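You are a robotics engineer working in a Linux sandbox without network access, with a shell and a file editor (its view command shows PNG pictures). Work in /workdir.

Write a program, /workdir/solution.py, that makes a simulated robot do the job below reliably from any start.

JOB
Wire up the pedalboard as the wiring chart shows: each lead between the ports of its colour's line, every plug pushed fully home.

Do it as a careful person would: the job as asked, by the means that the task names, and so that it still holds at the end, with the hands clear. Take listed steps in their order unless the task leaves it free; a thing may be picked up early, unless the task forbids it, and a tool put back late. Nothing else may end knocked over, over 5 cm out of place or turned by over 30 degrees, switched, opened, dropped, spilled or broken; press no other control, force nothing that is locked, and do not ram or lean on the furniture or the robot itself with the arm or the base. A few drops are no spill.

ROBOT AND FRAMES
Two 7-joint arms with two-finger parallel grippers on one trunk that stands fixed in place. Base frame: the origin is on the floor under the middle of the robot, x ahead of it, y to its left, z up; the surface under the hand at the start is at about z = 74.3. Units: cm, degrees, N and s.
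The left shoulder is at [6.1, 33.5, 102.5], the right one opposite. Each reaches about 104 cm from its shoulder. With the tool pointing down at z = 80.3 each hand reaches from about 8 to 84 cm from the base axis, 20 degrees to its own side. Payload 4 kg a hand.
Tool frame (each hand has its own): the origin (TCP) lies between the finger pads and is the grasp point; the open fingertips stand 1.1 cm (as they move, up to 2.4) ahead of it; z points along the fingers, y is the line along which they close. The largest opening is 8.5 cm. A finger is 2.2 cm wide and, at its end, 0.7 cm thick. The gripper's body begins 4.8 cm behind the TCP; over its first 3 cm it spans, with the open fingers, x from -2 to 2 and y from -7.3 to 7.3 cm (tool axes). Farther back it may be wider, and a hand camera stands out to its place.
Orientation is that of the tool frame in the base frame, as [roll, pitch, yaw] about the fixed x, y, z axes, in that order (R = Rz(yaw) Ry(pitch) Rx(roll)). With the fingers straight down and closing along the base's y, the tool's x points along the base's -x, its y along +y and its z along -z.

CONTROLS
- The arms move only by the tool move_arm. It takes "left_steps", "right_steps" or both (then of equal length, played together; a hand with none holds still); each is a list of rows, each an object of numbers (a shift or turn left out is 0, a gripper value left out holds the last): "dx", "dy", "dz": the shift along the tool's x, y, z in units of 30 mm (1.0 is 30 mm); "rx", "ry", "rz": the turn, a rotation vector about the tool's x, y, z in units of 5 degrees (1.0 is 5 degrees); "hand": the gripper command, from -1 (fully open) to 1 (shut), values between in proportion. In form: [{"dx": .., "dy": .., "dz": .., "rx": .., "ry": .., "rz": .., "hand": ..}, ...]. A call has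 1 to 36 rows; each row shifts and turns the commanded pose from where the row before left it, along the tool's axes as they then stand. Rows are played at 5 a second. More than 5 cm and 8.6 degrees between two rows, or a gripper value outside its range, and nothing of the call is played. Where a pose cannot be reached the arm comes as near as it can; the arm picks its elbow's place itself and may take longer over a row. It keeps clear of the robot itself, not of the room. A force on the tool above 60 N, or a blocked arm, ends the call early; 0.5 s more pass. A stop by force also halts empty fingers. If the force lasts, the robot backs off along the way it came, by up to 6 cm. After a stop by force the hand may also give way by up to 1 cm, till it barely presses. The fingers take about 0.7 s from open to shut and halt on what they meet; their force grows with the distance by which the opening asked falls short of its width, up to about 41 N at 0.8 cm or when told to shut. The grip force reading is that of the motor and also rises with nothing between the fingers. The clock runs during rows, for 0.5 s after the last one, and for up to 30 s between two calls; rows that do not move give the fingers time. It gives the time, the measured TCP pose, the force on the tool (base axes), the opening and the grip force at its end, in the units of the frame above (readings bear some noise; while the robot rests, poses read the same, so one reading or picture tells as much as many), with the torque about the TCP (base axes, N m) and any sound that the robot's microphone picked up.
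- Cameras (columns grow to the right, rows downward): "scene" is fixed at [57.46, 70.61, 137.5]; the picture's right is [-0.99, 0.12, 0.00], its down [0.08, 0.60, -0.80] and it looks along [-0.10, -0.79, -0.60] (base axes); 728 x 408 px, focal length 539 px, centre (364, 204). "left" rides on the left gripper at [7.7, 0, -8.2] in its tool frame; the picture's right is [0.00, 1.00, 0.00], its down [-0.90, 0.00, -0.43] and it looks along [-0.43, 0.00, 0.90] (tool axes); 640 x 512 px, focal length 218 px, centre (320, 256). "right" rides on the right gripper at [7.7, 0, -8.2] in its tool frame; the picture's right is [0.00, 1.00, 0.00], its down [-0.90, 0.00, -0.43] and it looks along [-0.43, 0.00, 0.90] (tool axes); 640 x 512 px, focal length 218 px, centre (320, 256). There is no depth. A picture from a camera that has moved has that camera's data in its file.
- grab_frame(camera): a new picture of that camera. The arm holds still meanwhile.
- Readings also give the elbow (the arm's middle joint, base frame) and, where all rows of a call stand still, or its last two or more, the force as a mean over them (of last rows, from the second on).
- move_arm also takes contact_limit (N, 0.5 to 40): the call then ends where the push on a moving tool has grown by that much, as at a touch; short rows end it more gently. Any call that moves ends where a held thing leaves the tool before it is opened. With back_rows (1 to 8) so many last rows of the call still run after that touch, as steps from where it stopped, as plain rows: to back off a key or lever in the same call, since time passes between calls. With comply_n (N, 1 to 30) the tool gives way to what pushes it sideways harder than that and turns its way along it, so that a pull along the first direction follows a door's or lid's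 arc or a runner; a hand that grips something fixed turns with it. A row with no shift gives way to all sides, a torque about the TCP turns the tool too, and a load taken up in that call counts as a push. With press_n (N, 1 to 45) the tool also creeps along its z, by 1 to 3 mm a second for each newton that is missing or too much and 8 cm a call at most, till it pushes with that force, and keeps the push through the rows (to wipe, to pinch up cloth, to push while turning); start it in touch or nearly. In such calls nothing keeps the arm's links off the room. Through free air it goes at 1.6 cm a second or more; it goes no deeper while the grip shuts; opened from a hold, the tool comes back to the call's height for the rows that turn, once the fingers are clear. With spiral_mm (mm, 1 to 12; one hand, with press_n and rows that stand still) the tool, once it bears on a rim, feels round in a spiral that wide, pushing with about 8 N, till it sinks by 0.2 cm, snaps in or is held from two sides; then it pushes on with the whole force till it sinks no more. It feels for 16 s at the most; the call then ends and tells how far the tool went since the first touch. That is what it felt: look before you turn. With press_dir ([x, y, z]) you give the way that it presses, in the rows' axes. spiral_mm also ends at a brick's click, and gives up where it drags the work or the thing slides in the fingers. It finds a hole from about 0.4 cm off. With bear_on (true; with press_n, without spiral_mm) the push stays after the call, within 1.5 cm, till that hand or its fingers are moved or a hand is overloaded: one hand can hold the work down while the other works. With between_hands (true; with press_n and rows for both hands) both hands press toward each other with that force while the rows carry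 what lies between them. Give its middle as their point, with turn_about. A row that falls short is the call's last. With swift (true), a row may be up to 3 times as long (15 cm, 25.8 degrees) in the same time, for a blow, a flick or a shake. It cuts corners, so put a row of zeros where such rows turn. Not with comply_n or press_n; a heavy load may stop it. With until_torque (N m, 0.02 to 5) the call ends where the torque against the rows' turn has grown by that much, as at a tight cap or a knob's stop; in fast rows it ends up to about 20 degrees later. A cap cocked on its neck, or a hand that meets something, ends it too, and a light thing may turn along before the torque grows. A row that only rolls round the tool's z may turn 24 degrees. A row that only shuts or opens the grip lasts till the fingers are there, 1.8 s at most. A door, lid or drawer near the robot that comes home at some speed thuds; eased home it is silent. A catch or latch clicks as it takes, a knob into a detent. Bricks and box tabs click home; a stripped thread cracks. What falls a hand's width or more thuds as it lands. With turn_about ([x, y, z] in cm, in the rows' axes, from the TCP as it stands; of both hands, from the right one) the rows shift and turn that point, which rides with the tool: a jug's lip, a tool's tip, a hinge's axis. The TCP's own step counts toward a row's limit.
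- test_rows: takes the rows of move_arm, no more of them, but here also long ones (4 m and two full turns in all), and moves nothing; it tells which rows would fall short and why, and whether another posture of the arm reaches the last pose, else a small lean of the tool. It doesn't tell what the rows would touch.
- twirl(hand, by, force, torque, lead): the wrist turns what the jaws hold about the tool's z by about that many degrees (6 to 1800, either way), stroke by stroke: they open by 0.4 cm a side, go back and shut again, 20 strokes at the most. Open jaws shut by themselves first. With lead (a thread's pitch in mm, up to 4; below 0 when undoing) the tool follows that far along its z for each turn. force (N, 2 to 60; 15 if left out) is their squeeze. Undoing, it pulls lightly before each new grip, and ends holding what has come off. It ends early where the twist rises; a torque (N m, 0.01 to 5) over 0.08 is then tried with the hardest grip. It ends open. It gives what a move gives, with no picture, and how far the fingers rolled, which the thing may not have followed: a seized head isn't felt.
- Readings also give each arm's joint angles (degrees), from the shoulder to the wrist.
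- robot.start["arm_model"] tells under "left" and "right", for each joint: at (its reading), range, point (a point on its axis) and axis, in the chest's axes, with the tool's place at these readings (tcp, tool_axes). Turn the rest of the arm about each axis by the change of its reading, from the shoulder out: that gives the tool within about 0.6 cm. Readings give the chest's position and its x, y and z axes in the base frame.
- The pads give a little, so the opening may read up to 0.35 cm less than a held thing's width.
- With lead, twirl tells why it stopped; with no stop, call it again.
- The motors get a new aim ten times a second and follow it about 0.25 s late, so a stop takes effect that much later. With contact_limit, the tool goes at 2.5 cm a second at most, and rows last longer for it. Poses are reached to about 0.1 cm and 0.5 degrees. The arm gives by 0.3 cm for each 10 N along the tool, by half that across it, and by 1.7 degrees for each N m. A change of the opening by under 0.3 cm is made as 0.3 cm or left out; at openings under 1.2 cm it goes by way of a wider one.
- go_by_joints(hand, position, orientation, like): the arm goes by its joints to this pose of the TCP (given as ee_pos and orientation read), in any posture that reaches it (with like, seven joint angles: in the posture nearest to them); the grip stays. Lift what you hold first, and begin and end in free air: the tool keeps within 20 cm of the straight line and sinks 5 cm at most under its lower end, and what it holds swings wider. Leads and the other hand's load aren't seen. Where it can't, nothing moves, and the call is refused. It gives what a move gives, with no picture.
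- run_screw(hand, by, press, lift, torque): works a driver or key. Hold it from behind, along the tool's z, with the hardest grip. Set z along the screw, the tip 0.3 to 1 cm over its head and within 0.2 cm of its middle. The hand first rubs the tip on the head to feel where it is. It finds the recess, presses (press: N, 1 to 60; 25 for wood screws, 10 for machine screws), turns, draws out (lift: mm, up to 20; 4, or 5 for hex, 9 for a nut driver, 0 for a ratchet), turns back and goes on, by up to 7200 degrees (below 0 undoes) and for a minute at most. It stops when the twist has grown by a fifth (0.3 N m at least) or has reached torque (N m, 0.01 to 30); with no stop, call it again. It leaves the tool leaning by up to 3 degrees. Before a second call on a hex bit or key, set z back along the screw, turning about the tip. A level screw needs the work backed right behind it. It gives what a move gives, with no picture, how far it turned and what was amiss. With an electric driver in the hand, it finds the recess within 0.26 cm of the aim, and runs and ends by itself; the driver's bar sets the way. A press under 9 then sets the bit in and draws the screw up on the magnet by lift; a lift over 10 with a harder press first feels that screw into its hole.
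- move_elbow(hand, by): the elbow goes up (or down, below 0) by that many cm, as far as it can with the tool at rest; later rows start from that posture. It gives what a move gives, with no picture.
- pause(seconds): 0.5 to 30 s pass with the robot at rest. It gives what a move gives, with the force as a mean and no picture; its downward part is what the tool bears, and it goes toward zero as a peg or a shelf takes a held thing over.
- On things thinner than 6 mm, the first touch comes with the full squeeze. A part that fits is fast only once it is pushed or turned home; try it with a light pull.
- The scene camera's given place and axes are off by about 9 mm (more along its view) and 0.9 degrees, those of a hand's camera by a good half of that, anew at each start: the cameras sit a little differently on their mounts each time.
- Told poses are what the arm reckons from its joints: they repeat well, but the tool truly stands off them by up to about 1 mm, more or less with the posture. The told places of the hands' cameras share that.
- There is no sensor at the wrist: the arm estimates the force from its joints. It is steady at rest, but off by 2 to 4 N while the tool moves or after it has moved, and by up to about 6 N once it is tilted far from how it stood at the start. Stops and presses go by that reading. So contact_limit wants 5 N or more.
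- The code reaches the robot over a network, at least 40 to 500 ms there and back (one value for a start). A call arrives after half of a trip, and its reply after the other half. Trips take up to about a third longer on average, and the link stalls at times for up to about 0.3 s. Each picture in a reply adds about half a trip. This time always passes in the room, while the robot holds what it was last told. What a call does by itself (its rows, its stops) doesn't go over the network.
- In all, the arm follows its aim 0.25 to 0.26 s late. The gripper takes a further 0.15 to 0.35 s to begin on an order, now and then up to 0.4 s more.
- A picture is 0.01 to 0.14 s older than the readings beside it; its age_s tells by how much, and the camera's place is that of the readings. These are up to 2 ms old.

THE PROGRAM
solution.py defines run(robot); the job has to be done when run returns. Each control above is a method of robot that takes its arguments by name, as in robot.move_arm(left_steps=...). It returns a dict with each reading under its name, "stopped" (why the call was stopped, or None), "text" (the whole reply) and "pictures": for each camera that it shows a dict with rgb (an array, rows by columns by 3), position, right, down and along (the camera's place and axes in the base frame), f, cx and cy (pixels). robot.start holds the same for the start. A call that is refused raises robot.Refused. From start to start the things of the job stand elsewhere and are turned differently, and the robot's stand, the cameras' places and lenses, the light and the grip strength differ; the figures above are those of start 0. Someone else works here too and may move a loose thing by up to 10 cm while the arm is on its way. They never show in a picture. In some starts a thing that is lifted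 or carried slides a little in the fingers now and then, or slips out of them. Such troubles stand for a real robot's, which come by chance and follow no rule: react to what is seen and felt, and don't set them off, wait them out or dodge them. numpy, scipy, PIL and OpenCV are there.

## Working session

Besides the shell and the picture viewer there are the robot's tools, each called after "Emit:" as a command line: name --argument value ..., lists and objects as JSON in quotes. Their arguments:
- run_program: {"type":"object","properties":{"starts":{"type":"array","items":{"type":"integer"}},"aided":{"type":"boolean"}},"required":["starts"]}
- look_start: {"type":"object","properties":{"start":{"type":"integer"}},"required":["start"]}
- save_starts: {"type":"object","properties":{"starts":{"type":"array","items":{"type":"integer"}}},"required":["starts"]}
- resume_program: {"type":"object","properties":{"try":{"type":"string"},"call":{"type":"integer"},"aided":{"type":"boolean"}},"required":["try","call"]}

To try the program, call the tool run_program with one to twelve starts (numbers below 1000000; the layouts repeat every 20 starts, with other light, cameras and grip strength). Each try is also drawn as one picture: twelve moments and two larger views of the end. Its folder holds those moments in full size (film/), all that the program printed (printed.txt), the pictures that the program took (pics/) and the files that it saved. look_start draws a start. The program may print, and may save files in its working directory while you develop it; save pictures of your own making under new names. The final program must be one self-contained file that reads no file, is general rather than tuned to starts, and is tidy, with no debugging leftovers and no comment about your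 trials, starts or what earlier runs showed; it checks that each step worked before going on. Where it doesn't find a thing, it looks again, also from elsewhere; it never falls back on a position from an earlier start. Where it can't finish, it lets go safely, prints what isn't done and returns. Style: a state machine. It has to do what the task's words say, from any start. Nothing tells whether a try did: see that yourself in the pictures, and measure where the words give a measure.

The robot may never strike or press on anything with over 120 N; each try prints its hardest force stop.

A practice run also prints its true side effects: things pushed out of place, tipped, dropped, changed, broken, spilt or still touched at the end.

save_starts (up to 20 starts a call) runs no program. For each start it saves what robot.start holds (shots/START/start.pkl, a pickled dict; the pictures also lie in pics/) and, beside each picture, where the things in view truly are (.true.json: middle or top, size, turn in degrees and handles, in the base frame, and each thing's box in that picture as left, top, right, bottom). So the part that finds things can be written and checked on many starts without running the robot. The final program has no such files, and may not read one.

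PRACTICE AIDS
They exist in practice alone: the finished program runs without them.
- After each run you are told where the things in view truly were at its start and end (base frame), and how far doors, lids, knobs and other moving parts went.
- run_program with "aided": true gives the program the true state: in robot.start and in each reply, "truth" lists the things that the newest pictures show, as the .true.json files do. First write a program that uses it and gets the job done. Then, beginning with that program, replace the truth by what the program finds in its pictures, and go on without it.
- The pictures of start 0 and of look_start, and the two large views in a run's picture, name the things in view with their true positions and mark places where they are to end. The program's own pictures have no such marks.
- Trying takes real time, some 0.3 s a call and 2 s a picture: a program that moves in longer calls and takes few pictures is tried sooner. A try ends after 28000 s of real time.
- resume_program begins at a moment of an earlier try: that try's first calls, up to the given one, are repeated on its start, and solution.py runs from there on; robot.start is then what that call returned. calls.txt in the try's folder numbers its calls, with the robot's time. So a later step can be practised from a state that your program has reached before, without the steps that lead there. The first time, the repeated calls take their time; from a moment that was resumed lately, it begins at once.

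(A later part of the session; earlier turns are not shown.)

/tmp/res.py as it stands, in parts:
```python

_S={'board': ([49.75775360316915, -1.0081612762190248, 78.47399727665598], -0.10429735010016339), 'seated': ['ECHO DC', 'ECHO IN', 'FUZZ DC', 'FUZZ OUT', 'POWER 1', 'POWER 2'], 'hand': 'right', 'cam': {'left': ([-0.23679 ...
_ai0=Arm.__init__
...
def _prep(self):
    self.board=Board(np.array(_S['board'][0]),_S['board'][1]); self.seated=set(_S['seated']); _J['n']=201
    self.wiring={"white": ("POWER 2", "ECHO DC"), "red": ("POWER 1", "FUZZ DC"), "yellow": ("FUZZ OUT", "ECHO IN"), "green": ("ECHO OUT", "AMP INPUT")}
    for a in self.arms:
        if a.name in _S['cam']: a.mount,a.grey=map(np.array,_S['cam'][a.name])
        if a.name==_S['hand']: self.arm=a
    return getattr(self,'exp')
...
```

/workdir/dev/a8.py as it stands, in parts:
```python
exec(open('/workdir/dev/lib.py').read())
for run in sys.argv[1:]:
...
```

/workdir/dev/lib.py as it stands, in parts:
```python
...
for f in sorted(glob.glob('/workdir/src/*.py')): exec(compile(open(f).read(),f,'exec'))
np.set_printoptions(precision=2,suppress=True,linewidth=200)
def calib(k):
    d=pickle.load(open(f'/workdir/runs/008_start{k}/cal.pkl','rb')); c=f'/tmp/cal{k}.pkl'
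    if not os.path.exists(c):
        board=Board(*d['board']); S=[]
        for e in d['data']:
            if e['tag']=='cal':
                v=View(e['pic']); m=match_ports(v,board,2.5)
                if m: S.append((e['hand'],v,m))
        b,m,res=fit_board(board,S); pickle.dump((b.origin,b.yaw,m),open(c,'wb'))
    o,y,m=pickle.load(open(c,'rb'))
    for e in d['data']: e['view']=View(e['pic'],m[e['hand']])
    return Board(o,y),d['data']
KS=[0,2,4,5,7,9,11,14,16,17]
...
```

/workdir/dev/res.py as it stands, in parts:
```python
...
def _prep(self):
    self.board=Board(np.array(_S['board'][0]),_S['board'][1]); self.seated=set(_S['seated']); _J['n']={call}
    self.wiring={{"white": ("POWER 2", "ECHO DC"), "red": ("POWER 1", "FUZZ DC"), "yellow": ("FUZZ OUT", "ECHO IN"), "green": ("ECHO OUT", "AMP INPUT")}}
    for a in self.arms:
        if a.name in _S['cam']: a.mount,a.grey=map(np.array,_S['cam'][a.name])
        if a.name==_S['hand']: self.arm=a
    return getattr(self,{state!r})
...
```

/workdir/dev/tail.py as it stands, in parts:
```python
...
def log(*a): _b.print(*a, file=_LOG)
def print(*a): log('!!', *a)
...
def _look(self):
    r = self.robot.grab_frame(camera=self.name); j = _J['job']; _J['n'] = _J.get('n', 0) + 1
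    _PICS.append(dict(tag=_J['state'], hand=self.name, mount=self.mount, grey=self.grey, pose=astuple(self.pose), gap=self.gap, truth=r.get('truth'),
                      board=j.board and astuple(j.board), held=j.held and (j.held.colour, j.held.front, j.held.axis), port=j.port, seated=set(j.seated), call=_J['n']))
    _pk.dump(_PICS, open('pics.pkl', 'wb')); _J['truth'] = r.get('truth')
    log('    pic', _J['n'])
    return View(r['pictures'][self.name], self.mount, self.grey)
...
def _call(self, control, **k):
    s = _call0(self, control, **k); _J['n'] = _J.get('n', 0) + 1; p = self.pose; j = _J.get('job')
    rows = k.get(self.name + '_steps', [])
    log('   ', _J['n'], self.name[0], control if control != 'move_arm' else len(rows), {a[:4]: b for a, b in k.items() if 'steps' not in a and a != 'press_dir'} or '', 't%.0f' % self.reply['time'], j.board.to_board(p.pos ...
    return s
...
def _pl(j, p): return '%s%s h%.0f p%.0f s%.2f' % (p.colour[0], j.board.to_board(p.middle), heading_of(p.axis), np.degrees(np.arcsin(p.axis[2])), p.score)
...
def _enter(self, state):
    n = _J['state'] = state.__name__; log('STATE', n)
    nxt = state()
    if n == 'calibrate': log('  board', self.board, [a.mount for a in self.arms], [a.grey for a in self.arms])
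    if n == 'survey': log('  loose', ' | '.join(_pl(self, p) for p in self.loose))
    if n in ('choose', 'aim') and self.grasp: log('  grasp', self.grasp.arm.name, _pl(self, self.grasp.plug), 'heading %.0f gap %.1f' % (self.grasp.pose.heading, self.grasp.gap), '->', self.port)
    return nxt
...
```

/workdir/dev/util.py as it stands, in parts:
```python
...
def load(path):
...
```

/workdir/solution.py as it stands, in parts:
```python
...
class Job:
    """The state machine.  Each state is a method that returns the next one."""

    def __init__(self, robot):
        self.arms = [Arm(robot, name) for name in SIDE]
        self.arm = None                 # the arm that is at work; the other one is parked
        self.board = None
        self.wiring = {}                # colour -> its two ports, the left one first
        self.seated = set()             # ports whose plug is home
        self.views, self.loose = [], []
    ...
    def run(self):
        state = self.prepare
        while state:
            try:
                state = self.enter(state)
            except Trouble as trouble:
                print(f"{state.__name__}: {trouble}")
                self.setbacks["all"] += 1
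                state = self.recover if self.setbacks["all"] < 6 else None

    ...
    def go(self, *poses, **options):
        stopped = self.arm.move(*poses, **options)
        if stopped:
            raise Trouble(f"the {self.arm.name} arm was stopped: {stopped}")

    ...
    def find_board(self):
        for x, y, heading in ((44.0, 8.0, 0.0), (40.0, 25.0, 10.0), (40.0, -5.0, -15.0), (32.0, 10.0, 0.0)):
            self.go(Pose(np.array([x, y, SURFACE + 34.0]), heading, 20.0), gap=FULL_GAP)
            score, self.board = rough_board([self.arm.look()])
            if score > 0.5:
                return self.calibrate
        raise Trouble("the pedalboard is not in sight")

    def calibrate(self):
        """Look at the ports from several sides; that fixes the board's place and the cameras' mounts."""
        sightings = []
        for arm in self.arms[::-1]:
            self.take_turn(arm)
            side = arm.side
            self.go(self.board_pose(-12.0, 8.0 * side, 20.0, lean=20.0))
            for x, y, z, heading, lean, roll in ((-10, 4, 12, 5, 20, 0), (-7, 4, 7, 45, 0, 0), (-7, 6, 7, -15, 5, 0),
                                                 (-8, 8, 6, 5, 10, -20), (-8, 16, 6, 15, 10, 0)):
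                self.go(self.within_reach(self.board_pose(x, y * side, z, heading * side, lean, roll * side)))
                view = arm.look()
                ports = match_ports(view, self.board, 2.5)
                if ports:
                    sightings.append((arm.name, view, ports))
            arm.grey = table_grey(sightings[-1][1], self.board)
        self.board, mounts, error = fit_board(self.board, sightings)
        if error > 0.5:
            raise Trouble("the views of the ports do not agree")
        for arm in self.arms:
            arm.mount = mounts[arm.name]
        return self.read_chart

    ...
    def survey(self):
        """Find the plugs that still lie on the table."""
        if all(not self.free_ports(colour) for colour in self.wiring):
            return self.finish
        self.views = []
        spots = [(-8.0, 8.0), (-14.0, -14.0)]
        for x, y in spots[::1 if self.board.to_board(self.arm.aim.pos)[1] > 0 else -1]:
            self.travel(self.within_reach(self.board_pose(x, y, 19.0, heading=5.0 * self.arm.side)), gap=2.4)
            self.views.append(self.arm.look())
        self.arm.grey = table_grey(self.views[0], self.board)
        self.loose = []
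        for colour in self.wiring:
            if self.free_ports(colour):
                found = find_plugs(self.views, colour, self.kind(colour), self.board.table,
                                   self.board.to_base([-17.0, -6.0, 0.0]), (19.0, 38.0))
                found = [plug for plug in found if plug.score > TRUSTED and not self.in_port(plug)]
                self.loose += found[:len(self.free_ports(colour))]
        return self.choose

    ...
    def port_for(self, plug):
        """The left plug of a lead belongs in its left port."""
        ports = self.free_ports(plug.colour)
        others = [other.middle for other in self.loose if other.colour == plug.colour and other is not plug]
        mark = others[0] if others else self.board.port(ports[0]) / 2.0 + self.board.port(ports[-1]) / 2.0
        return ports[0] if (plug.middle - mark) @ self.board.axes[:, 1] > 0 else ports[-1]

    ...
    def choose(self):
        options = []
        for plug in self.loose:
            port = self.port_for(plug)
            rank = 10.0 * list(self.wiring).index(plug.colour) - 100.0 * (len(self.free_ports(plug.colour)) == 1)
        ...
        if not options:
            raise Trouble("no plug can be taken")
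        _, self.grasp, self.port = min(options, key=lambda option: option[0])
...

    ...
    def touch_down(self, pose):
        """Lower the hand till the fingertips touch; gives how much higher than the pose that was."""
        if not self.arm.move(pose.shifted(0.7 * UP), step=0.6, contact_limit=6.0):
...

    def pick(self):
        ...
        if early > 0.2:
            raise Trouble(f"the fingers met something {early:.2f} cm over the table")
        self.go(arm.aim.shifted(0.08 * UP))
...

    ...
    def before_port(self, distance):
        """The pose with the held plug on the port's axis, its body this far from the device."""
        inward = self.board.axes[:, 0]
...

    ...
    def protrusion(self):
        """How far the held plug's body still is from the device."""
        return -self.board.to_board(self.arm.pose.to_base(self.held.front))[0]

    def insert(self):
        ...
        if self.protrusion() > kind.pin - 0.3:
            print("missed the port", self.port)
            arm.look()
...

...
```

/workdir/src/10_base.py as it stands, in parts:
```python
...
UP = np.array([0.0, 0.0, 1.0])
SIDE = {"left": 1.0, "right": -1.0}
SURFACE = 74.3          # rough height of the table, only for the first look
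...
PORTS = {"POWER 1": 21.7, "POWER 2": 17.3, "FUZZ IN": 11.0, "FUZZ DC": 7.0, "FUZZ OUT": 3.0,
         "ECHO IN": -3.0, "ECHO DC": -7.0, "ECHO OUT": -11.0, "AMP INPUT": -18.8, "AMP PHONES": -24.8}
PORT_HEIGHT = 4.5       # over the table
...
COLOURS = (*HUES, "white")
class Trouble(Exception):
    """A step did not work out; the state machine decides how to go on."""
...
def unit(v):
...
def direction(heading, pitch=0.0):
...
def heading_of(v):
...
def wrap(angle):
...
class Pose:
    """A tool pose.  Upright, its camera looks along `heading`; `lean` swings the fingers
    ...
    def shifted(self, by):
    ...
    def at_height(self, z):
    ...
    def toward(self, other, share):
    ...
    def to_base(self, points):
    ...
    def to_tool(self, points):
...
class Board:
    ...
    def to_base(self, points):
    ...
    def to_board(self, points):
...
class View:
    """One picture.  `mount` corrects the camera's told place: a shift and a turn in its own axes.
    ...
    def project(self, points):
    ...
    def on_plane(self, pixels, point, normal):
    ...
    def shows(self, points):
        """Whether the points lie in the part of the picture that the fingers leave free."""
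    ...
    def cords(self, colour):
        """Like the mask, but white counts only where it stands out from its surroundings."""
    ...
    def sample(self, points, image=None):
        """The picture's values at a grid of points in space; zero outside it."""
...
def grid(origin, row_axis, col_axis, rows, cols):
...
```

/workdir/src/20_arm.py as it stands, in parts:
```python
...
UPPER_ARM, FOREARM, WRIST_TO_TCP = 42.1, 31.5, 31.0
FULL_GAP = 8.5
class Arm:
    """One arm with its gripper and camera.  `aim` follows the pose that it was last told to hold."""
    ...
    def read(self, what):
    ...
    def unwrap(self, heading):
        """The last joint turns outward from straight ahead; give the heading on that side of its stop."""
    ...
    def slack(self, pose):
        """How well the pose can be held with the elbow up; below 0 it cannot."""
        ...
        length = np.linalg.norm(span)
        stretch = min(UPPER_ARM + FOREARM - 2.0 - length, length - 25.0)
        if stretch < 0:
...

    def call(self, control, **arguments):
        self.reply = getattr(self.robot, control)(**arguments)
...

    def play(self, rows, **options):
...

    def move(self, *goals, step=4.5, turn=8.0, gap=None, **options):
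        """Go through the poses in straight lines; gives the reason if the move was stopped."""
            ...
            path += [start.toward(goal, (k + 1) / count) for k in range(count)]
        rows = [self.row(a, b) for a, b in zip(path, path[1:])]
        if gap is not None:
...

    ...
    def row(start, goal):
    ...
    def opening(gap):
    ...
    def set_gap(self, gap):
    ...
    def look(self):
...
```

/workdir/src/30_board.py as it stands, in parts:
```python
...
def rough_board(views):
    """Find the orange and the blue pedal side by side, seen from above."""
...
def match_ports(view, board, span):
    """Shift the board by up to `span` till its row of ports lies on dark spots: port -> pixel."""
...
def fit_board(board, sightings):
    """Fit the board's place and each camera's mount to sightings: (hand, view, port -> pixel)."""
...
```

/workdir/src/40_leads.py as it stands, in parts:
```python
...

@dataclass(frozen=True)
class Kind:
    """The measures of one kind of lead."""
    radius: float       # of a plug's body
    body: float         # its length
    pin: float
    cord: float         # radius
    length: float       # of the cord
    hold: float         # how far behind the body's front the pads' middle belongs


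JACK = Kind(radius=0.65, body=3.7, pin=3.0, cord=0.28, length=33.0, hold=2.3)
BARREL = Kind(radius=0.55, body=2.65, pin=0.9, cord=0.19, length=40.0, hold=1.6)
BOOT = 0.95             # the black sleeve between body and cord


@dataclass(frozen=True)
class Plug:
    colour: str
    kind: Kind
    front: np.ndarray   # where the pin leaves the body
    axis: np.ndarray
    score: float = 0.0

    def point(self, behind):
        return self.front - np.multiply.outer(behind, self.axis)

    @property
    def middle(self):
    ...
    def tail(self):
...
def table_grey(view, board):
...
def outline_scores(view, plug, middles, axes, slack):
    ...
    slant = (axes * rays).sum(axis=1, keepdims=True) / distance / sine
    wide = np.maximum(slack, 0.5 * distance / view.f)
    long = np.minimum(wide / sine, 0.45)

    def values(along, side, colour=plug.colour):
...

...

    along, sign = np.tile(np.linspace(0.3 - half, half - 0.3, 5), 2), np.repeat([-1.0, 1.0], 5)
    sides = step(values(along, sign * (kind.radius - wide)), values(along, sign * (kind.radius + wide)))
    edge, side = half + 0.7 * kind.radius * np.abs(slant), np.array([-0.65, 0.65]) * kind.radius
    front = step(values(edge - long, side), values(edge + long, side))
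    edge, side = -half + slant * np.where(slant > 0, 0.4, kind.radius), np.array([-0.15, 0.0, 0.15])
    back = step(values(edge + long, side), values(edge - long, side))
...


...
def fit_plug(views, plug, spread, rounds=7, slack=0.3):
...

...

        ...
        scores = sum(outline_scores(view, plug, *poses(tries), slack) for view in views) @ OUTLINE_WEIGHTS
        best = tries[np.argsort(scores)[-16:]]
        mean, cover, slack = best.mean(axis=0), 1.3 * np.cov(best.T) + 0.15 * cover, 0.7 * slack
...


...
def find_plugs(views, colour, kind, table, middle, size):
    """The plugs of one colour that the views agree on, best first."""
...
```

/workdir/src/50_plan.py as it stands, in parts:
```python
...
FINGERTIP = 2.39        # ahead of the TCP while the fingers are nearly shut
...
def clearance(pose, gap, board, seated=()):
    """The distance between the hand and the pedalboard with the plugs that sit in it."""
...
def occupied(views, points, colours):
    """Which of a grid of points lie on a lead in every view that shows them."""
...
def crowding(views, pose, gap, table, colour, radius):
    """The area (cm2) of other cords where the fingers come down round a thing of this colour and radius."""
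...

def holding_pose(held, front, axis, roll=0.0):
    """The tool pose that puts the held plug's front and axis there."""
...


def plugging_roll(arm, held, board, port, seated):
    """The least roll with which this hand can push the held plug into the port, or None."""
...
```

View /tmp/m0.png

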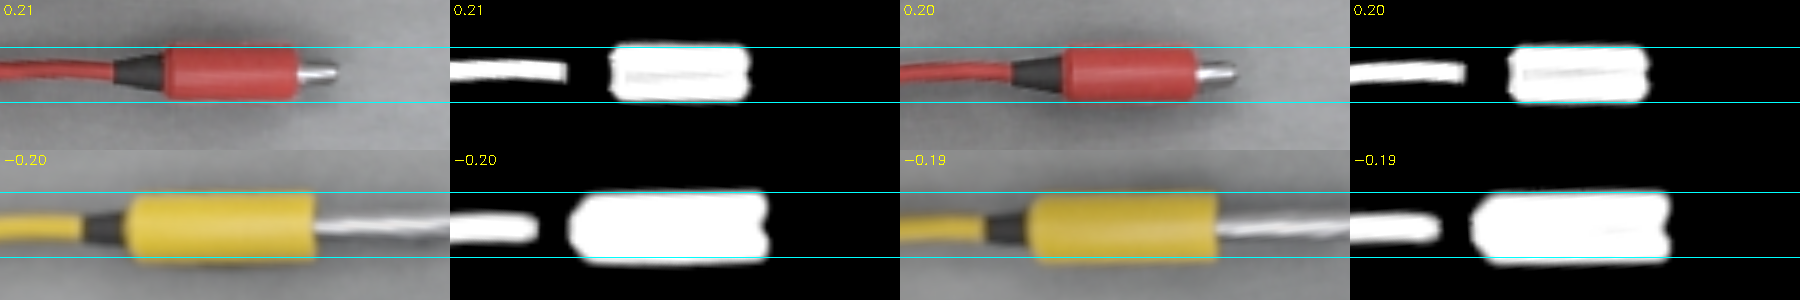

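```bash
cd /workdir; python - <<'E'
s=open('src/40_leads.py').read()
s=s.replace('''    wide = np.maximum(slack, 0.5 * distance / view.f)
    long = np.minimum(wide / sine, 0.45)
''','''    pixel = distance / view.f
    wide = np.maximum(slack, 0.7 * pixel)
    long = np.minimum(wide / sine, 0.45)
    radius, end = kind.radius + 0.4 * pixel, half + 0.5 * pixel / sine      # blur makes the body look larger
''')
s=s.replace("sign * (kind.radius - wide)), values(along, sign * (kind.radius + wide))","sign * (radius - wide)), values(along, sign * (radius + wide))")
s=s.replace("edge, side = half + 0.7 * kind.radius","edge, side = end + 0.7 * kind.radius").replace("edge, side = -half + slant * np.where","edge, side = -end + slant * np.where")
s=s.replace('''        best = tries[np.argsort(scores)[-16:]]''','''        best = tries[np.argsort(scores - 0.002 * len(views) * np.abs(angles[1] + tries[:, 4]))[-16:]]''')
s=s.replace("JACK = Kind(radius=0.65, body=3.7, pin=3.0, cord=0.28, length=33.0, hold=2.3)","JACK = Kind(radius=0.65, body=3.7, pin=3.0, cord=0.28, length=33.0, hold=2.45)")
s+='''

def trace_cord(view, colour, start, heading, length):
    """Follow a cord over the table from a point on it: its course in steps of 1 cm."""
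    image = cv2.GaussianBlur(np.clip(view.cords(colour), 0.0, 1.0), (0, 0), 1.0)
    turns = np.array([-24.0, -12.0, -5.0, 0.0, 5.0, 12.0, 24.0])
    paths = (start + np.outer([-0.3, 0.0, 0.3], direction(heading + 90.0)))[:, None]
    headings, scores, best = np.full(3, heading), np.zeros(3), (0.0, paths[1])
    for _ in range(int(length)):
        parent = np.repeat(np.arange(len(paths)), len(turns))
        turn = np.tile(turns, len(paths))
        headings = headings[parent] + turn
        steps = direction(headings, 0.0 * headings).T
        points = paths[parent, -1][:, None] + np.array([0.5, 1.0])[:, None] * steps[:, None]
        scores = scores[parent] + view.sample(points, image).mean(axis=1) - 0.25 - (turn / 60.0) ** 2
        order = np.argsort(-scores)
        cells = np.round(np.column_stack([points[order, 1, :2] / 0.15, headings[order] / 8.0]))
        keep = order[np.sort(np.unique(cells, axis=0, return_index=True)[1])[:80]]
        paths = np.concatenate([paths[parent[keep]], points[keep, 1:]], axis=1)
        headings, scores = headings[keep], scores[keep]
        if scores[0] > best[0]:
            best = (scores[0], paths[0])
    return best[1]


def cord_piece(colour, kind, point, axis):
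    """A place on a cord, described like a plug so that it can be taken like one."""
    return Plug(colour, replace(kind, radius=kind.cord, body=0.0, pin=0.0, hold=0.0), point, unit(axis))


def fit_cord(views, piece):
    """Move a piece of cord sideways, up and round till it lies on the cord in every view."""
    side, lift, turn = [part.ravel() for part in np.meshgrid(
        np.arange(-1.5, 1.5, 0.05), np.arange(0.0, 1.3, 0.15), np.arange(-24.0, 25.0, 4.0))]
    middles = piece.front + np.outer(side, unit(np.cross(UP, piece.axis))) + np.outer(lift, UP)
    axes = direction(heading_of(piece.axis) + turn, 0.0 * turn).T
    points = middles[:, None] + np.linspace(-1.3, 1.3, 7)[:, None] * axes[:, None]
    images = [cv2.GaussianBlur(np.clip(view.cords(piece.colour), 0.0, 1.0), (0, 0), 1.5) for view in views]
    scores = np.mean([view.sample(points, image).mean(axis=1) for view, image in zip(views, images)], axis=0)
    k = np.argmax(scores - 0.03 * lift - 0.02 * np.abs(side))
    return replace(piece, front=middles[k], axis=axes[k], score=float(scores[k]))
'''
open('src/40_leads.py','w').write(s)

s=open('src/20_arm.py').read()
old=s[s.index("    def move(self, *goals"):s.index("        rows = [self.row(a, b)")]
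s=s.replace(old,'''    def path(self, goals, step, turn=8.0):
        """Poses from the present aim through the goals, in straight lines."""
        path = [self.aim]
        for goal in goals:
            start, goal = path[-1], replace(goal, heading=self.unwrap(goal.heading))
            angle = np.linalg.norm([goal.heading - start.heading, goal.lean - start.lean, goal.roll - start.roll])
            count = int(np.ceil(max(np.linalg.norm(goal.pos - start.pos) / step, angle / turn, 1) - 1e-6))
            path += [start.toward(goal, (k + 1) / count) for k in range(count)]
        return path

    def move(self, *goals, step=4.5, gap=None, **options):
        """Go through the poses; gives the reason if the move was stopped."""
        path = self.path(goals, step, 7.8)
''').replace("def path(self, goals, step, turn=8.0)","def path(self, goals, step, turn=7.8)").replace("self.path(goals, step, 7.8)","self.path(goals, step)")
s=s.replace('''        stretch = min(UPPER_ARM + FOREARM - 2.0 - length, length - 25.0)''','''        stretch = min(UPPER_ARM + FOREARM - 2.0 - length, length - 23.5)''')
s=s.replace('''    def call(self, control''','''    def cramped(self, pose):
        """Whether the wrist would be too near the shoulder."""
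        return np.linalg.norm(pose.pos - WRIST_TO_TCP * pose.axes[:, 2] - self.shoulder) < 25.0

    @property
    def twisted(self):
        """Whether the shoulder has swung over into a posture that soon meets a joint's stop."""
        joints = self.read("joint angles")
        return abs(joints[0]) > 110.0 or abs(joints[2]) > 110.0 or joints[1] < 0.0

    def park(self):
        """Rise, then go to the robot's own side, which also puts the joints in their usual posture."""
        here = self.aim
        self.move(Pose(np.array([min(here.pos[0], 48.0), here.pos[1], SURFACE + 30.0]), here.heading)
                  .toward(Pose(here.pos, here.heading), 0.0) if False else
                  Pose(here.at_height(max(here.pos[2], SURFACE + 22.0)).pos, here.heading),
                  Pose(np.array([np.clip(here.pos[0], 40.0, 48.0), here.pos[1], SURFACE + 30.0]), here.heading))
        side = self.side
        self.call("go_by_joints", hand=self.name, position=[40.0, 55.0 * side, SURFACE + 30.0],
                  orientation=[180.0, 0.0, wrap(180.0 + 60.0 * side)],
                  like=[-40.0 * side, 18.0, 10.0 * side, 90.0, -3.0 * side, 72.0, 150.0 - 28.0 * side])
        self.aim = self.pose

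    def call(self, control''')
s=s.replace('''        self.move(Pose(np.array([min(here.pos[0], 48.0), here.pos[1], SURFACE + 30.0]), here.heading)
                  .toward(Pose(here.pos, here.heading), 0.0) if False else
                  Pose(here''','''        self.move(Pose(here''')
open('src/20_arm.py','w').write(s)

s=open('src/50_plan.py').read()
a=s.index("@dataclass(frozen=True)\nclass Grasp"); b=s.index("def holding_pose")
s=s[:a]+'''@dataclass(frozen=True)
class Grasp:
    """A way to take a plug or a piece of cord: the hand, its pose with a fingertip on the table, its opening."""
    arm: Arm
    plug: Plug
    pose: Pose
    gap: float

    def held(self, pose=None):
        """The plug in the tool frame, once the fingers have shut at the pose."""
        pose = pose or self.pose
        forward = -np.sign(self.plug.axis @ pose.axes[:, 0])
        return replace(self.plug, front=pose.to_tool(self.plug.front) * [1.0, 0.0, 1.0],
                       axis=np.array([-forward, 0.0, 0.0]))


def grasp_on_table(arm, plug, table, gap, turn, roll):
    """`turn` is 0 with the camera over the cord and 180 with it over the pin."""
    kind = plug.kind
    point = plug.point(kind.hold) * [1.0, 1.0, 0.0] + (table + kind.radius) * UP
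    axis = unit(plug.axis * [1.0, 1.0, 0.0])
    pose = Pose(point, arm.unwrap(heading_of(axis) + turn), 0.0, roll)
    past = (kind.radius - (gap / 2.0 + 0.7) * abs(np.sin(np.radians(roll)))) / np.cos(np.radians(roll))
    level = replace(plug, front=point + kind.hold * axis, axis=axis)
    return Grasp(arm, level, pose.shifted((past - FINGERTIP) * pose.axes[:, 2]), gap)


'''+s[b:]
s+='''

# The part of the table on which plugs are laid down, in the pedalboard's frame: x from, x to, y from, y to.
WORK_AREA = (-29.0, -7.5, -33.0, 24.0)
LOOP_DEPTH = 19.0       # how far a lead that is plugged in at both ends stands out from the devices


class Room:
    """How much room to spare a plug of one colour would have at each place of the table."""
    CELL = 0.25

    def __init__(self, views, board, colour, loops):
        """`loops` are the pairs of ports of the leads that are or will be in the way."""
        self.board = board
        self.corner = np.array([-45.0, -50.0])
        local = grid(np.array([*self.corner, -PORT_HEIGHT]), np.eye(3)[0], np.eye(3)[1],
                     np.arange(0.0, 50.0, self.CELL), np.arange(0.0, 95.0, self.CELL))
        x, y = local[..., 0], local[..., 1]
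        others = [other for other in COLOURS if other != colour]
        taken = np.any([occupied(views, board.to_base(local) + height * UP, others)
                        for height in (0.25, 0.7, 1.3, 2.0, 3.0)], axis=0)
        near, far, right, left = WORK_AREA
        taken &= (x > near - 3.0) & (x < -2.0) & (y > right - 1.5) & (y < left + 3.0)
        for ports in loops:
            taken |= (x > 2.0 - LOOP_DEPTH) & (y < PORTS[ports[0]]) & (y > PORTS[ports[1]])
        self.spare = np.minimum.reduce([ndimage.distance_transform_edt(~taken) * self.CELL - 2.2,
                                        x - near, far - x, y - right, left - y])

    def at(self, points):
        cells = (self.board.to_board(points)[..., :2] - self.corner) / self.CELL
        return ndimage.map_coordinates(self.spare, np.moveaxis(cells, -1, 0), order=1, mode="nearest")

    def spots(self, spacing=1.5):
        near, far, right, left = WORK_AREA
        local = grid(-PORT_HEIGHT * UP, np.eye(3)[0], np.eye(3)[1],
                     np.arange(near, far, spacing), np.arange(right, left, spacing))
        return self.board.to_base(local.reshape(-1, 3))


def dragged(plug, piece, behind, shifts):
    """Where the plug's grip ends up if its cord is taken `behind` cm from it and shifted, and whether
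    that can be told: a short, stiff length of cord steers the plug, a long one only pulls it."""
    start = plug.point(plug.kind.hold)
    span = np.linalg.norm((start - piece.front)[:2])
    along = shifts @ piece.axis
    sideways = shifts - np.outer(along, piece.axis)
    size = np.linalg.norm(sideways, axis=1)
    lag = np.minimum(size, min((behind + 2.0) ** 3 / 250.0, 0.7 * (behind + 2.0)))
    steered = start + shifts - sideways * (lag / np.maximum(size, 0.01))[:, None]
    steered -= np.outer(0.6 * lag ** 2 / (behind + 2.0), piece.axis)
    to_plug = (start - piece.front - shifts) * [1.0, 1.0, 0.0]
    distance = np.linalg.norm(to_plug, axis=1)
    pulled = start - np.maximum(distance - span, 0.0)[:, None] * (plug.axis + to_plug / distance[:, None]) / 2.0
    if behind < 9.0:
        return steered, along < 10.0 - behind
    return pulled, distance > span
'''
open('src/50_plan.py','w').write(s)
E
cat > src/60_job.py <<'E'


# ---------------------------------------------------------------- the job

TRUSTED = 0.62          # least score of a plug that is really there
GUARD = 9.0             # N; a tug at which a move stops
MOST_TRIES = 24         # at one lead


@dataclass(frozen=True)
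class Plan:
    """Take something and either plug it into `port` or lay it down at `target`."""
    action: str
    grasp: Grasp
    port: str = None
    target: Pose = None


class Job:
    """The state machine.  Each state is a method that returns the next one."""

    def __init__(self, robot):
        self.arms = [Arm(robot, name) for name in SIDE]
        self.arm = None                 # the arm that is at work; the other one is parked
        self.board = None
        self.wiring = {}                # colour -> its two ports, the left one first
        self.seated = set()             # ports whose plug is home
        self.views, self.loose = [], []
        self.plan = self.held = self.roll = None
        self.tries, self.setbacks = Counter(), Counter()

    def run(self):
        state = self.prepare
        while state:
            try:
                state = self.enter(state)
            except Trouble as trouble:
                print(f"{state.__name__}: {trouble}")
                self.setbacks["all"] += 1
                state = self.recover if self.setbacks["all"] < 10 else None

    def enter(self, state):
        return state()

    # ------------------------------------------------------------ moving about

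    def go(self, *poses, **options):
        stopped = self.arm.move(*poses, **options)
        if stopped:
            raise Trouble(f"the {self.arm.name} arm was stopped: {stopped}")

    def over(self, pose, height):
        return pose.at_height(self.board.table + height)

    def board_pose(self, x, y, z, heading=0.0, lean=0.0, roll=0.0):
        return Pose(self.board.to_base([x, y, z]), self.board.yaw + heading, lean, roll)

    def raised(self, pose, margin):
        """The pose, lifted till it is clear of the pedalboard and not too near the shoulder."""
        for _ in range(25):
            if clearance(pose, max(self.arm.gap, 2.4), self.board, self.seated) > margin and not self.arm.cramped(pose):
                break
            pose = pose.shifted(UP)
        return pose

    def route(self, *goals, margin):
        """A path through the goals that rises over whatever is in the way."""
        path = self.arm.path(goals, 4.0)[1:]
        lifts = [self.raised(pose, margin).pos[2] - pose.pos[2] for pose in path]
        return [pose.shifted(lift * UP) for pose, lift in zip(path, ndimage.maximum_filter1d(lifts, 3))] + path[-1:]

    def travel(self, pose, **options):
        """Take the empty hand to a pose, passing over the leads."""
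        ends = [end.at_height(max(end.pos[2], self.board.table + 9.0)) for end in (self.arm.aim, pose)]
        self.go(*self.route(*ends, margin=2.5), pose, **options)

    def take_turn(self, arm):
        if self.arm not in (arm, None):
            self.arm.park()
        self.arm = arm

    def within_reach(self, pose):
        """The pose, moved toward the arm's shoulder as far as needed."""
        for _ in range(40):
            if self.arm.slack(pose) > 1.0 or self.arm.cramped(pose):
                break
            pose = pose.shifted([-0.3, np.sign(self.arm.shoulder[1] - pose.pos[1]), 0.0])
        return pose

    # ------------------------------------------------------------ getting to know the scene

    def prepare(self):
        for arm in self.arms[::-1]:
            arm.park()
        self.arm = self.arms[0]
        return self.find_board

    def find_board(self):
        for x, y, heading in ((44.0, 8.0, 0.0), (40.0, 25.0, 10.0), (40.0, -5.0, -15.0), (32.0, 10.0, 0.0)):
            self.go(Pose(np.array([x, y, SURFACE + 34.0]), heading, 20.0), gap=FULL_GAP)
            score, self.board = rough_board([self.arm.look()])
            if score > 0.5:
                return self.calibrate
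        raise Trouble("the pedalboard is not in sight")

    def calibrate(self):
        """Look at the ports from several sides; that fixes the board's place and the cameras' mounts."""
        sightings = []
        for arm in self.arms:
            self.take_turn(arm)
            side = arm.side
            self.go(self.board_pose(-12.0, 8.0 * side, 20.0, lean=20.0))
            for x, y, z, heading, lean, roll in ((-10, 4, 12, 5, 20, 0), (-7, 4, 7, 45, 0, 0), (-7, 6, 7, -15, 5, 0),
                                                 (-8, 8, 6, 5, 10, -20), (-8, 16, 6, 15, 10, 0)):
                self.go(self.within_reach(self.board_pose(x, y * side, z, heading * side, lean, roll * side)))
                view = arm.look()
                ports = match_ports(view, self.board, 2.5)
                if ports:
                    sightings.append((arm.name, view, ports))
            arm.grey = table_grey(view, self.board)
        self.board, mounts, error = fit_board(self.board, sightings)
        if error > 0.5:
            raise Trouble("the views of the ports do not agree")
        for arm in self.arms:
            arm.mount = mounts[arm.name]
        return self.read_chart

    def read_chart(self):
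        wiring = {"white": ("POWER 2", "ECHO DC"), "red": ("POWER 1", "FUZZ DC"),
                  "yellow": ("FUZZ OUT", "ECHO IN"), "green": ("ECHO OUT", "AMP INPUT")}
        self.wiring = dict(sorted(wiring.items(), key=lambda lead: PORTS[lead[1][0]]))
        return self.survey

    def kind(self, colour):
        return BARREL if any(port.endswith("DC") for port in self.wiring[colour]) else JACK

    def free_ports(self, colour):
        return [port for port in self.wiring[colour] if port not in self.seated]

    def find(self, views, colour, middle, size):
        """The loose plugs of a colour."""
        plugs = find_plugs(views, colour, self.kind(colour), self.board.table, middle, size)
        return [plug for plug in plugs if plug.score > TRUSTED
                and all(np.linalg.norm(plug.front - self.board.port(port)) > 2.5 for port in self.seated)]

    def survey(self):
        """Find the plugs that still lie on the table."""
        if not any(map(self.free_ports, self.wiring)):
            return self.inspect
        if self.arm.twisted:
            self.arm.park()
        self.views = []
        spots = [(-6.0, 6.0), (-13.0, -12.0)]
        for x, y in spots[::1 if self.board.to_board(self.arm.aim.pos)[1] > 0 else -1]:
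            self.travel(self.within_reach(self.board_pose(x, y, 20.0, heading=5.0 * self.arm.side)), gap=2.4)
            self.views.append(self.arm.look())
        self.arm.grey = table_grey(self.views[0], self.board)
        self.loose = []
        for colour in self.wiring:
            missing = len(self.free_ports(colour))
            if missing:
                self.loose += self.find(self.views, colour, self.board.to_base([-17, -6, 0]), (19.0, 38.0))[:missing]
        return self.choose

    # ------------------------------------------------------------ deciding

    def port_for(self, plug):
        """The left plug of a lead belongs in its left port."""
        ports = self.free_ports(plug.colour)
        others = [other.middle for other in self.loose if other.colour == plug.colour and other is not plug]
        mark = others[0] if others else self.board.port(ports[0]) / 2.0 + self.board.port(ports[-1]) / 2.0
        return ports[0] if (plug.middle - mark) @ self.board.axes[:, 1] > 0 else ports[-1]

    def grasps(self, plug, views=None, arms=None, crowd=0.1):
        """The ways to take a plug or a piece of cord for which there is room."""
        table, width = self.board.table, 2.0 * plug.kind.radius
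        on_cord = plug.kind.body == 0.0
        for gap in (width + 1.1, max(width + 0.6, 1.25)):
            for rolls in ((0.0,), (4.0, -4.0), (8.0, -8.0))[:3 if on_cord and gap < 1.3 else 1]:
                options = [grasp_on_table(arm, plug, table, gap, turn, roll)
                           for arm in arms or self.arms for turn in (0.0, 180.0) for roll in rolls]
                options = [grasp for grasp in options if grasp.arm.slack(grasp.pose) > 0.7
                           and clearance(grasp.pose, gap, self.board, self.seated) > 0.25]
                if options and not views:
                    return options
                if options and crowding(views, options[0].pose, gap, table, plug.colour, plug.kind.radius) < crowd:
                    return options
        return []

    def effort(self, grasp, port):
        """How awkward it is to bring the plug to its port in this grasp; infinite if it cannot be done."""
        held = grasp.held()
        roll = plugging_roll(grasp.arm, held, self.board, port, self.seated)
        end = holding_pose(held, self.board.port(port), self.board.axes[:, 0])
        swing = abs(grasp.arm.unwrap(end.heading) - grasp.pose.heading)
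        if roll is None or swing > 215.0:
            return np.inf
        return abs(roll) / 10.0 + swing / 90.0 + 1.5 * (held.axis[0] > 0) + 0.3 * (grasp.arm is not self.arm)

    def room_for(self, colour):
        """Leads that go in before this one will take up room, too."""
        earlier = list(self.wiring)[:list(self.wiring).index(colour)]
        loops = [ports for other, ports in self.wiring.items() if other in earlier or not self.free_ports(other)]
        return Room(self.views, self.board, colour, loops)

    def leash(self, colour, points):
        """The distances from the boot of the lead's plug that is already home; 0 if there is none."""
        ports = [port for port in self.wiring[colour] if port in self.seated]
        if not ports:
            return np.zeros(len(points))
        boot = self.board.port(ports[0]) - (self.kind(colour).body + BOOT) * self.board.axes[:, 0]
        return np.linalg.norm(points - boot, axis=-1)

    def plan_plugging(self, plug):
        port = self.port_for(plug)
        options = [(self.effort(grasp, port), grasp) for grasp in self.grasps(plug, self.views, crowd=0.5)]
        effort, grasp = min(options, key=lambda option: option[0], default=(np.inf, None))
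        return Plan("plug", grasp, port=port) if np.isfinite(effort) else None

    def plan_relay(self, plug):
        """Lay the plug where the other hand, or another grip, can go on with it."""
        for grasp in sorted(self.grasps(plug, self.views, crowd=0.5), key=lambda grasp: grasp.held().axis[0]):
            target = self.landing(grasp.arm, grasp.held(), grasp.pose, self.port_for(plug))
            if target:
                return Plan("relay", grasp, target=target)
        return None

    def landing(self, arm, held, pose, port):
        """The pose in which to lay the held plug on a free spot from which it can be plugged in."""
        room, kind = self.room_for(held.colour), held.kind
        spots = room.spots()
        costs = 0.1 * np.linalg.norm(spots - pose.pos, axis=1) - np.minimum(room.at(spots), 2.0)
        costs[(room.at(spots) < 0.0) | (self.leash(held.colour, spots) > kind.length - 6.0)] = np.inf
        heading = heading_of(pose.axes @ held.axis)
        for k in np.argsort(costs)[:np.isfinite(costs).sum()][:150]:
            for turn in (0.0, 30.0, -30.0, 60.0, -60.0, 90.0, -90.0):
                axis = direction(heading + turn)
                laid = replace(held, front=spots[k] + kind.hold * axis + kind.radius * UP, axis=axis)
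                target = holding_pose(held, laid.front, axis)
                target = self.over(Pose(target.pos, pose.heading + turn), FINGERTIP)
                if arm.unwrap(target.heading) - target.heading > 1.0 or arm.slack(target) < 1.0:
                    continue
                if room.at(laid.point(np.array([-kind.pin, kind.body + BOOT]))).min() > -1.5 and \
                        any(np.isfinite(self.effort(grasp, port)) for grasp in self.grasps(laid)):
                    return target
        return None

    def plan_tug(self, plug):
        """Take the cord near a plug that the fingers cannot get at, and draw the plug to a free spot."""
        kind, room = plug.kind, self.room_for(plug.colour)
        view = min(self.views, key=lambda view: np.linalg.norm(view.eye - plug.tail) + 50.0 * ~view.shows(plug.tail))
        start = view.on_plane(view.project(plug.tail), (self.board.table + kind.cord) * UP, UP)
        course = trace_cord(view, plug.colour, start, heading_of(-plug.axis), kind.length - 5.0)
        shifts = grid(np.zeros(3), np.eye(3)[0], np.eye(3)[1], *[np.arange(-24.0, 24.1, 1.5)] * 2).reshape(-1, 3)
        lengths = np.linalg.norm(shifts, axis=1)
        best = (np.inf, None)
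        for behind in range(3, len(course) - 2):
            piece = cord_piece(plug.colour, kind, course[behind], course[behind - 2] - course[behind + 2])
            ends, sure = dragged(plug, piece, behind, shifts)
            places = self.board.to_board(piece.front + shifts)
            allowed = sure & (lengths > 2.9) & (self.leash(plug.colour, piece.front + shifts) < kind.length - behind - 3)
            allowed &= (places[:, 0] > -33.0) & (places[:, 0] < -7.0) & (places[:, 1] > -35.0) & (places[:, 1] < 27.0)
            costs = 0.1 * behind + 0.06 * lengths - np.minimum(room.at(ends), 2.0) - 0.3 * np.minimum(room.at(piece.front + shifts), 0.0)
            costs[~allowed] = np.inf
            if costs.min() >= best[0]:
                continue
            for grasp in self.grasps(piece, self.views, crowd=0.2):
                extra = 0.15 * abs(grasp.pose.roll) + 0.3 * (grasp.held().axis[0] > 0) + 0.2 * (grasp.arm is not self.arm)
                for k in np.argsort(costs)[:30]:
                    target = grasp.pose.shifted(shifts[k])
                    if costs[k] + extra < best[0] and grasp.arm.slack(target) > 1.0 and \
                            clearance(target, 2.4, self.board, self.seated) > 0.3:
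                        best = (costs[k] + extra, Plan("tug", grasp, target=target))
        return best[1]

    def choose(self):
        """Leads go in from right to left and right plug first, so that no loop comes to lie on a loose plug.
        Before that, plugs that lie too near the devices are drawn away from them."""
        wishes = []
        for plug in self.loose:
            ports = self.free_ports(plug.colour)
            rank = 10.0 * list(self.wiring).index(plug.colour) + 7.0 * (self.port_for(plug) != ports[-1])
            for action, extra in (("plug", 0.0), ("relay", 3.0), ("tug", 5.0 if self.grasps(plug) else -50.0)):
                failures = self.setbacks[plug.colour, action]
                wishes.append((rank + extra + 3.0 * failures ** 2, action, plug))
        planners = {"plug": self.plan_plugging, "relay": self.plan_relay, "tug": self.plan_tug}
        for _, action, plug in sorted(wishes, key=lambda wish: wish[0]):
            self.plan = planners[action](plug) if self.tries[plug.colour] < MOST_TRIES else None
            if self.plan:
                self.tries[plug.colour] += 1
                self.take_turn(self.plan.grasp.arm)
                return self.aim
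        raise Trouble("no plug can be taken")

    # ------------------------------------------------------------ taking hold

    def aim(self):
        """Look at the place from close by; the lead may have been moved."""
        grasp, views = self.plan.grasp, []
        old, pose = grasp.plug, replace(grasp.pose, roll=0.0)
        for side in (-3.0, 3.0):
            spot = pose.shifted(4.5 * direction(pose.heading) + side * direction(pose.heading + 90.0) + 7.0 * UP)
            self.travel(self.raised(self.within_reach(self.raised(spot, 2.5)), 2.5), gap=2.4)
            views.append(self.arm.look())
        if self.plan.action == "tug":
            found = [piece for piece in [fit_cord(views, old)] if piece.score > 0.5]
        else:
            found = self.find(views, old.colour, old.middle, (5.0, 5.0))
        if not found:
            raise Trouble(f"the {old.colour} lead is no longer there")
        plug = min(found, key=lambda plug: np.linalg.norm(plug.middle - old.middle))
        self.seen = plug
        options = [other for other in self.grasps(plug, views, [self.arm]) if abs(other.pose.heading - pose.heading) < 60]
        if not options:
            raise Trouble(f"there is no room for the fingers at the {old.colour} lead")
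        self.plan = replace(self.plan, grasp=options[0])
        return self.pick

    def touch_down(self, pose):
        """Lower the hand till the fingertips touch; gives how much higher than the pose that was."""
        down = pose.axes[:, 2]
        if not self.arm.move(pose.shifted(-0.6 * down), step=0.6, contact_limit=6.0):
            self.arm.move(pose.shifted(0.7 * down), step=0.1, contact_limit=5.0)
        return self.arm.pose.pos[2] - pose.pos[2]

    def pick(self):
        arm, grasp = self.arm, self.plan.grasp
        hover = grasp.pose.shifted(-7.0 * grasp.pose.axes[:, 2])
        self.go(hover.at_height(max(arm.aim.pos[2], hover.pos[2])), hover, gap=grasp.gap)
        early = self.touch_down(grasp.pose)
        if early > 0.27:
            raise Trouble(f"the fingers met something {early:.2f} cm over the table")
        arm.set_gap(0.0)
        if abs(arm.gap - 2.0 * grasp.plug.kind.radius) > (0.25 if self.plan.action == "plug" else 0.6):
            raise Trouble(f"the fingers hold something {arm.gap:.2f} cm thick")
        self.held = grasp.held(arm.pose)
        if self.plan.action != "plug":
            return self.lay_down
        arm.look()
        return self.carry

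    def lay_down(self):
        arm, target = self.arm, self.plan.target
        lift = (1.8 if self.plan.action == "tug" else 6.0) * UP
        way = arm.aim.shifted(-lift[2] * arm.aim.axes[:, 2]), target.shifted(lift)
        self.go(way[0], *(way[1:] if self.plan.action == "tug" else self.route(*way, margin=1.0)),
                step=2.0, contact_limit=GUARD)
        self.touch_down(target)
        self.let_go()
        return self.survey

    def let_go(self):
        arm = self.arm
        arm.set_gap(max(arm.gap + 0.7, 1.3))
        self.held = None
        arm.move(arm.aim.shifted(-4.0 * arm.aim.axes[:, 2]), step=1.5)

    # ------------------------------------------------------------ plugging in

    def before_port(self, distance):
        """The pose with the held plug on the port's axis, its body this far from the device."""
        inward = self.board.axes[:, 0]
        return holding_pose(self.held, self.board.port(self.plan.port) - distance * inward, inward, self.roll)

    def carry(self):
        """Bring the plug before its port.  It goes round the loops of other leads, so as not to hook them."""
        arm, port = self.arm, self.plan.port
        self.roll = plugging_roll(arm, self.held, self.board, port, self.seated)
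        if self.roll is None:
            self.roll = 0.0
        start, end = arm.aim, self.before_port(self.held.kind.pin + 1.5)
        (x0, y0, _), (x1, y1, _) = self.board.to_board([start.pos, end.pos])
        passed = [PORTS[other] for colour, ports in self.wiring.items() if colour != self.held.colour
                  for other in ports if other in self.seated and min(y0, y1) < PORTS[other] < max(y0, y1)]
        corners = [(x0, y0, 1.5)]
        if passed:
            way = np.sign(y1 - y0)
            first, last = sorted([min(passed), max(passed)], key=lambda y: way * y)
            front = -LOOP_DEPTH - 6.0
            corners += [(min(x0, front + 7.0), y0 if way * (first - y0) < 5.0 else first - 5.0 * way, 1.5),
                        (front, first, 2.0), (front, last, 3.5)]
        corners += [(x1 - 4.0, y1, 5.5), (x1, y1, 5.0)]
        points = self.board.to_base(corners)
        if self.leash(self.held.colour, points[1:]).max() > self.held.kind.length - 3.0:
            points = points[[0, -2, -1]]
        done = np.cumsum([0.0, *np.linalg.norm(np.diff(points, axis=0), axis=1)])
        end = replace(end, heading=arm.unwrap(end.heading))
        poses = [replace(start.toward(end, min(share, 1.0)), pos=point) for share, point in zip(done / done[-2], points)]
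        self.go(poses[0], step=2.0, contact_limit=GUARD)
        self.go(*self.route(*poses[1:], margin=0.3), end, step=2.0, contact_limit=GUARD)
        return self.line_up

    def line_up(self):
        self.arm.look()
        return self.insert

    def protrusion(self):
        """How far the held plug's body still is from the device."""
        return -self.board.to_board(self.arm.pose.to_base(self.held.front))[0]

    def push(self, force):
        """Push along the port's axis.  The arm gives under the load, so the aim goes deeper and leans against it."""
        goal = self.before_port(-1.8)
        goal = replace(goal, lean=goal.lean - 2.0 * np.sign(self.held.axis[0]))
        self.arm.move(self.before_port(min(self.protrusion(), 1.0) - 0.2), goal, step=0.15, contact_limit=force)
        return bool(self.arm.heard)

    def insert(self):
        arm, kind = self.arm, self.held.kind
        arm.heard.clear()
        self.go(self.before_port(kind.pin + 0.5))
        missed = kind.pin > 2.0 and arm.move(self.before_port(1.5), step=0.15, contact_limit=8.0) \
            and self.protrusion() > kind.pin - 0.5
        if missed or not self.push(24.0):
            print("missed the port", self.plan.port)
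            arm.look()
            arm.play([{}] * 3, press_n=15.0, spiral_mm=4.0,
                     press_dir=[float(part) for part in self.board.axes[:, 0] @ arm.pose.axes])
            arm.aim = arm.pose
            self.push(28.0)
        if not arm.heard:
            raise Trouble(f"the plug did not snap into {self.plan.port}")
        self.seated.add(self.plan.port)
        return self.release

    def release(self):
        self.arm.move(replace(self.arm.pose, pos=self.arm.pose.pos))
        self.let_go()
        self.arm.look()
        return self.survey

    # ------------------------------------------------------------ endings

    def recover(self):
        if self.plan:
            self.setbacks[self.plan.grasp.plug.colour, self.plan.action] += 1
        arm = self.arm
        if self.held and arm.gap > 0.2:
            arm.move(arm.aim.shifted(-6.0 * self.board.axes[:, 0]), contact_limit=GUARD)
            self.touch_down(self.over(Pose(arm.aim.pos, arm.aim.heading), FINGERTIP))
        self.let_go()
        self.plan = None
        return self.survey

    def inspect(self):
        for y in (14.0, -1.0, -14.0)[::int(self.arm.side)]:
            self.travel(self.within_reach(self.board_pose(-7.0, y, 9.0, lean=20.0)), gap=2.4)
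            self.arm.look()
        self.travel(self.within_reach(self.board_pose(-9.0, 0.0, 19.0)))
        self.arm.look()
        return self.finish

    def finish(self):
        self.arm.park()


def run(robot):
    Job(robot).run()
E
python - <<'E'
s=open('/workdir/dev/tail.py').read()
s=s.replace("port=j.port,","port=j.plan and j.plan.port,")
s=s.replace('''    if n in ('choose', 'aim') and self.grasp: log('  grasp', self.grasp.arm.name, _pl(self, self.grasp.plug), 'heading %.0f gap %.1f' % (self.grasp.pose.heading, self.grasp.gap), '->', self.port)''',
'''    if n in ('choose', 'aim') and self.plan:
        g = self.plan.grasp; log('  PLAN' if n == 'choose' else '  aimed', self.plan.action, g.arm.name, _pl(self, g.plug if n == 'choose' else self.seen), 'heading %.0f roll %.0f gap %.1f' % (g.pose.heading, g.pose.roll, g.gap), '->', self.plan.port or (self.board.to_board(self.plan.target.pos), round(self.plan.target.heading)))''')
s=s.replace("(s or '')[:150])","(s or '')[:150], self.read('joint angles') if control != 'move_arm' or 'reach' in self.reply['text'] else '', [l[:200] for l in self.reply['text'].split('\\n') if 'reach' in l] or '')")
s=s.replace("np.set_printoptions(precision=2,","np.set_printoptions(precision=2, legacy='1.25',")
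open('/workdir/dev/tail.py','w').write(s)
s=open('/workdir/dev/res.py').read()
s=s.replace('''{{"white": ("POWER 2", "ECHO DC"), "red": ("POWER 1", "FUZZ DC"), "yellow": ("FUZZ OUT", "ECHO IN"), "green": ("ECHO OUT", "AMP INPUT")}}''','''{{"green": ("ECHO OUT", "AMP INPUT"), "yellow": ("FUZZ OUT", "ECHO IN"), "white": ("POWER 2", "ECHO DC"), "red": ("POWER 1", "FUZZ DC")}}''')
open('/workdir/dev/res.py','w').write(s)
E
python dev/a8.py 009_start14 2>&1 | tail -7; cat > dev/a10.py <<'E'
exec(open('/workdir/dev/lib.py').read())
class R: start=pickle.load(open('/workdir/shots/0/start.pkl','rb'))
for k in KS:
    b,D=calib(k); mt=pickle.load(open(f'/tmp/cal{k}.pkl','rb'))[2]
    j=Job(R); j.board=b; j.arm=j.arms[0]; j.read_chart(); j.take_turn=lambda a:None
    j.views=[View(e['pic'],mt[e['hand']],table_grey(e['view'],b)) for e in D if e['tag']=='table']
    j.loose=[p for c in j.wiring for p in j.find(j.views,c,b.to_base([-17,-6,0]),(19,38))[:2]]
    t0=time.time(); j.choose(); p=j.plan
    print(k,len(j.loose),p.action,p.grasp.arm.name,p.grasp.plug.colour,b.to_board(p.grasp.pose.pos),round(p.grasp.pose.heading),p.grasp.pose.roll,p.port or b.to_board(p.target.pos),'%.1fs'%(time.time()-t0),[(q.colour[0],np.round(b.to_board(q.middle)[:2])) for q in j.loose if not j.grasps(q)])
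E
python dev/a10.py; dev/mk.sh
```

```text
33 white [-0.01  0.02  0.04  2.16 -1.5 ] [-0.02  0.02  0.08  2.28 -1.43] 1.00 ['0.30']
60 white [-0.05 -0.02  0.11  1.36 -0.08] [-0.05 -0.02  0.12  1.15 -0.08] 0.99 ['0.44']
87 red [ 0.02 -0.04 -0.1   0.15  1.06] [ 0.02 -0.04 -0.11  0.25  1.14] 1.00 []
114 red [ 0.05 -0.04 -0.07  0.86  0.92] [ 0.04 -0.04 -0.06  0.94  0.44] 0.99 []
140 yellow [-0.13  0.06 -0.07 -0.71 10.33] [-0.13  0.06 -0.07 -0.81 11.01] 0.98 []
167 yellow [ 0.01 -0.09 -0.16  0.13  7.45] [ 0.01 -0.09 -0.16  0.24  7.79] 0.97 []
194 green [ 0.01 -0.07  0.03  0.57 -0.1 ] [ 0.01 -0.07  0.03  0.5  -0.02] 0.99 []
0 6 plug right green [-13.36 -17.47  -2.11] -87 0.0 AMP INPUT 0.0s []
2 6 tug left green [-12.8  -13.84  -2.11] 262 0.0 [ -9.81 -10.84  -2.11] 0.2s []
4 8 tug left white [ -6.8  -13.34  -2.11] 270 0.0 [-21.77   1.7   -2.11] 0.2s [('w', array([ -6., -19.]))]
5 7 tug left green [-12.96 -11.35  -2.11] 264 0.0 [-26.46  -6.84  -2.11] 0.2s []
7 6 plug right green [-11.78 -25.43  -2.11] -87 0.0 AMP INPUT 0.0s []
9 8 plug right green [-12.06 -23.57  -2.11] -86 0.0 AMP INPUT 0.0s []
11 7 plug right green [-13.68 -18.48  -2.11] -89 0.0 AMP INPUT 0.0s []
14 8 tug right white [ -6.36 -22.29  -1.95] -94 8.0 [-10.85 -25.31  -1.95] 0.2s [('w', array([ -6., -27.]))]
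16 6 plug right green [-11.69 -16.62  -2.11] -100 0.0 AMP INPUT 0.0s []
17 6 plug right green [-13.85 -25.72  -2.11] -96 0.0 AMP INPUT 0.0s []
```

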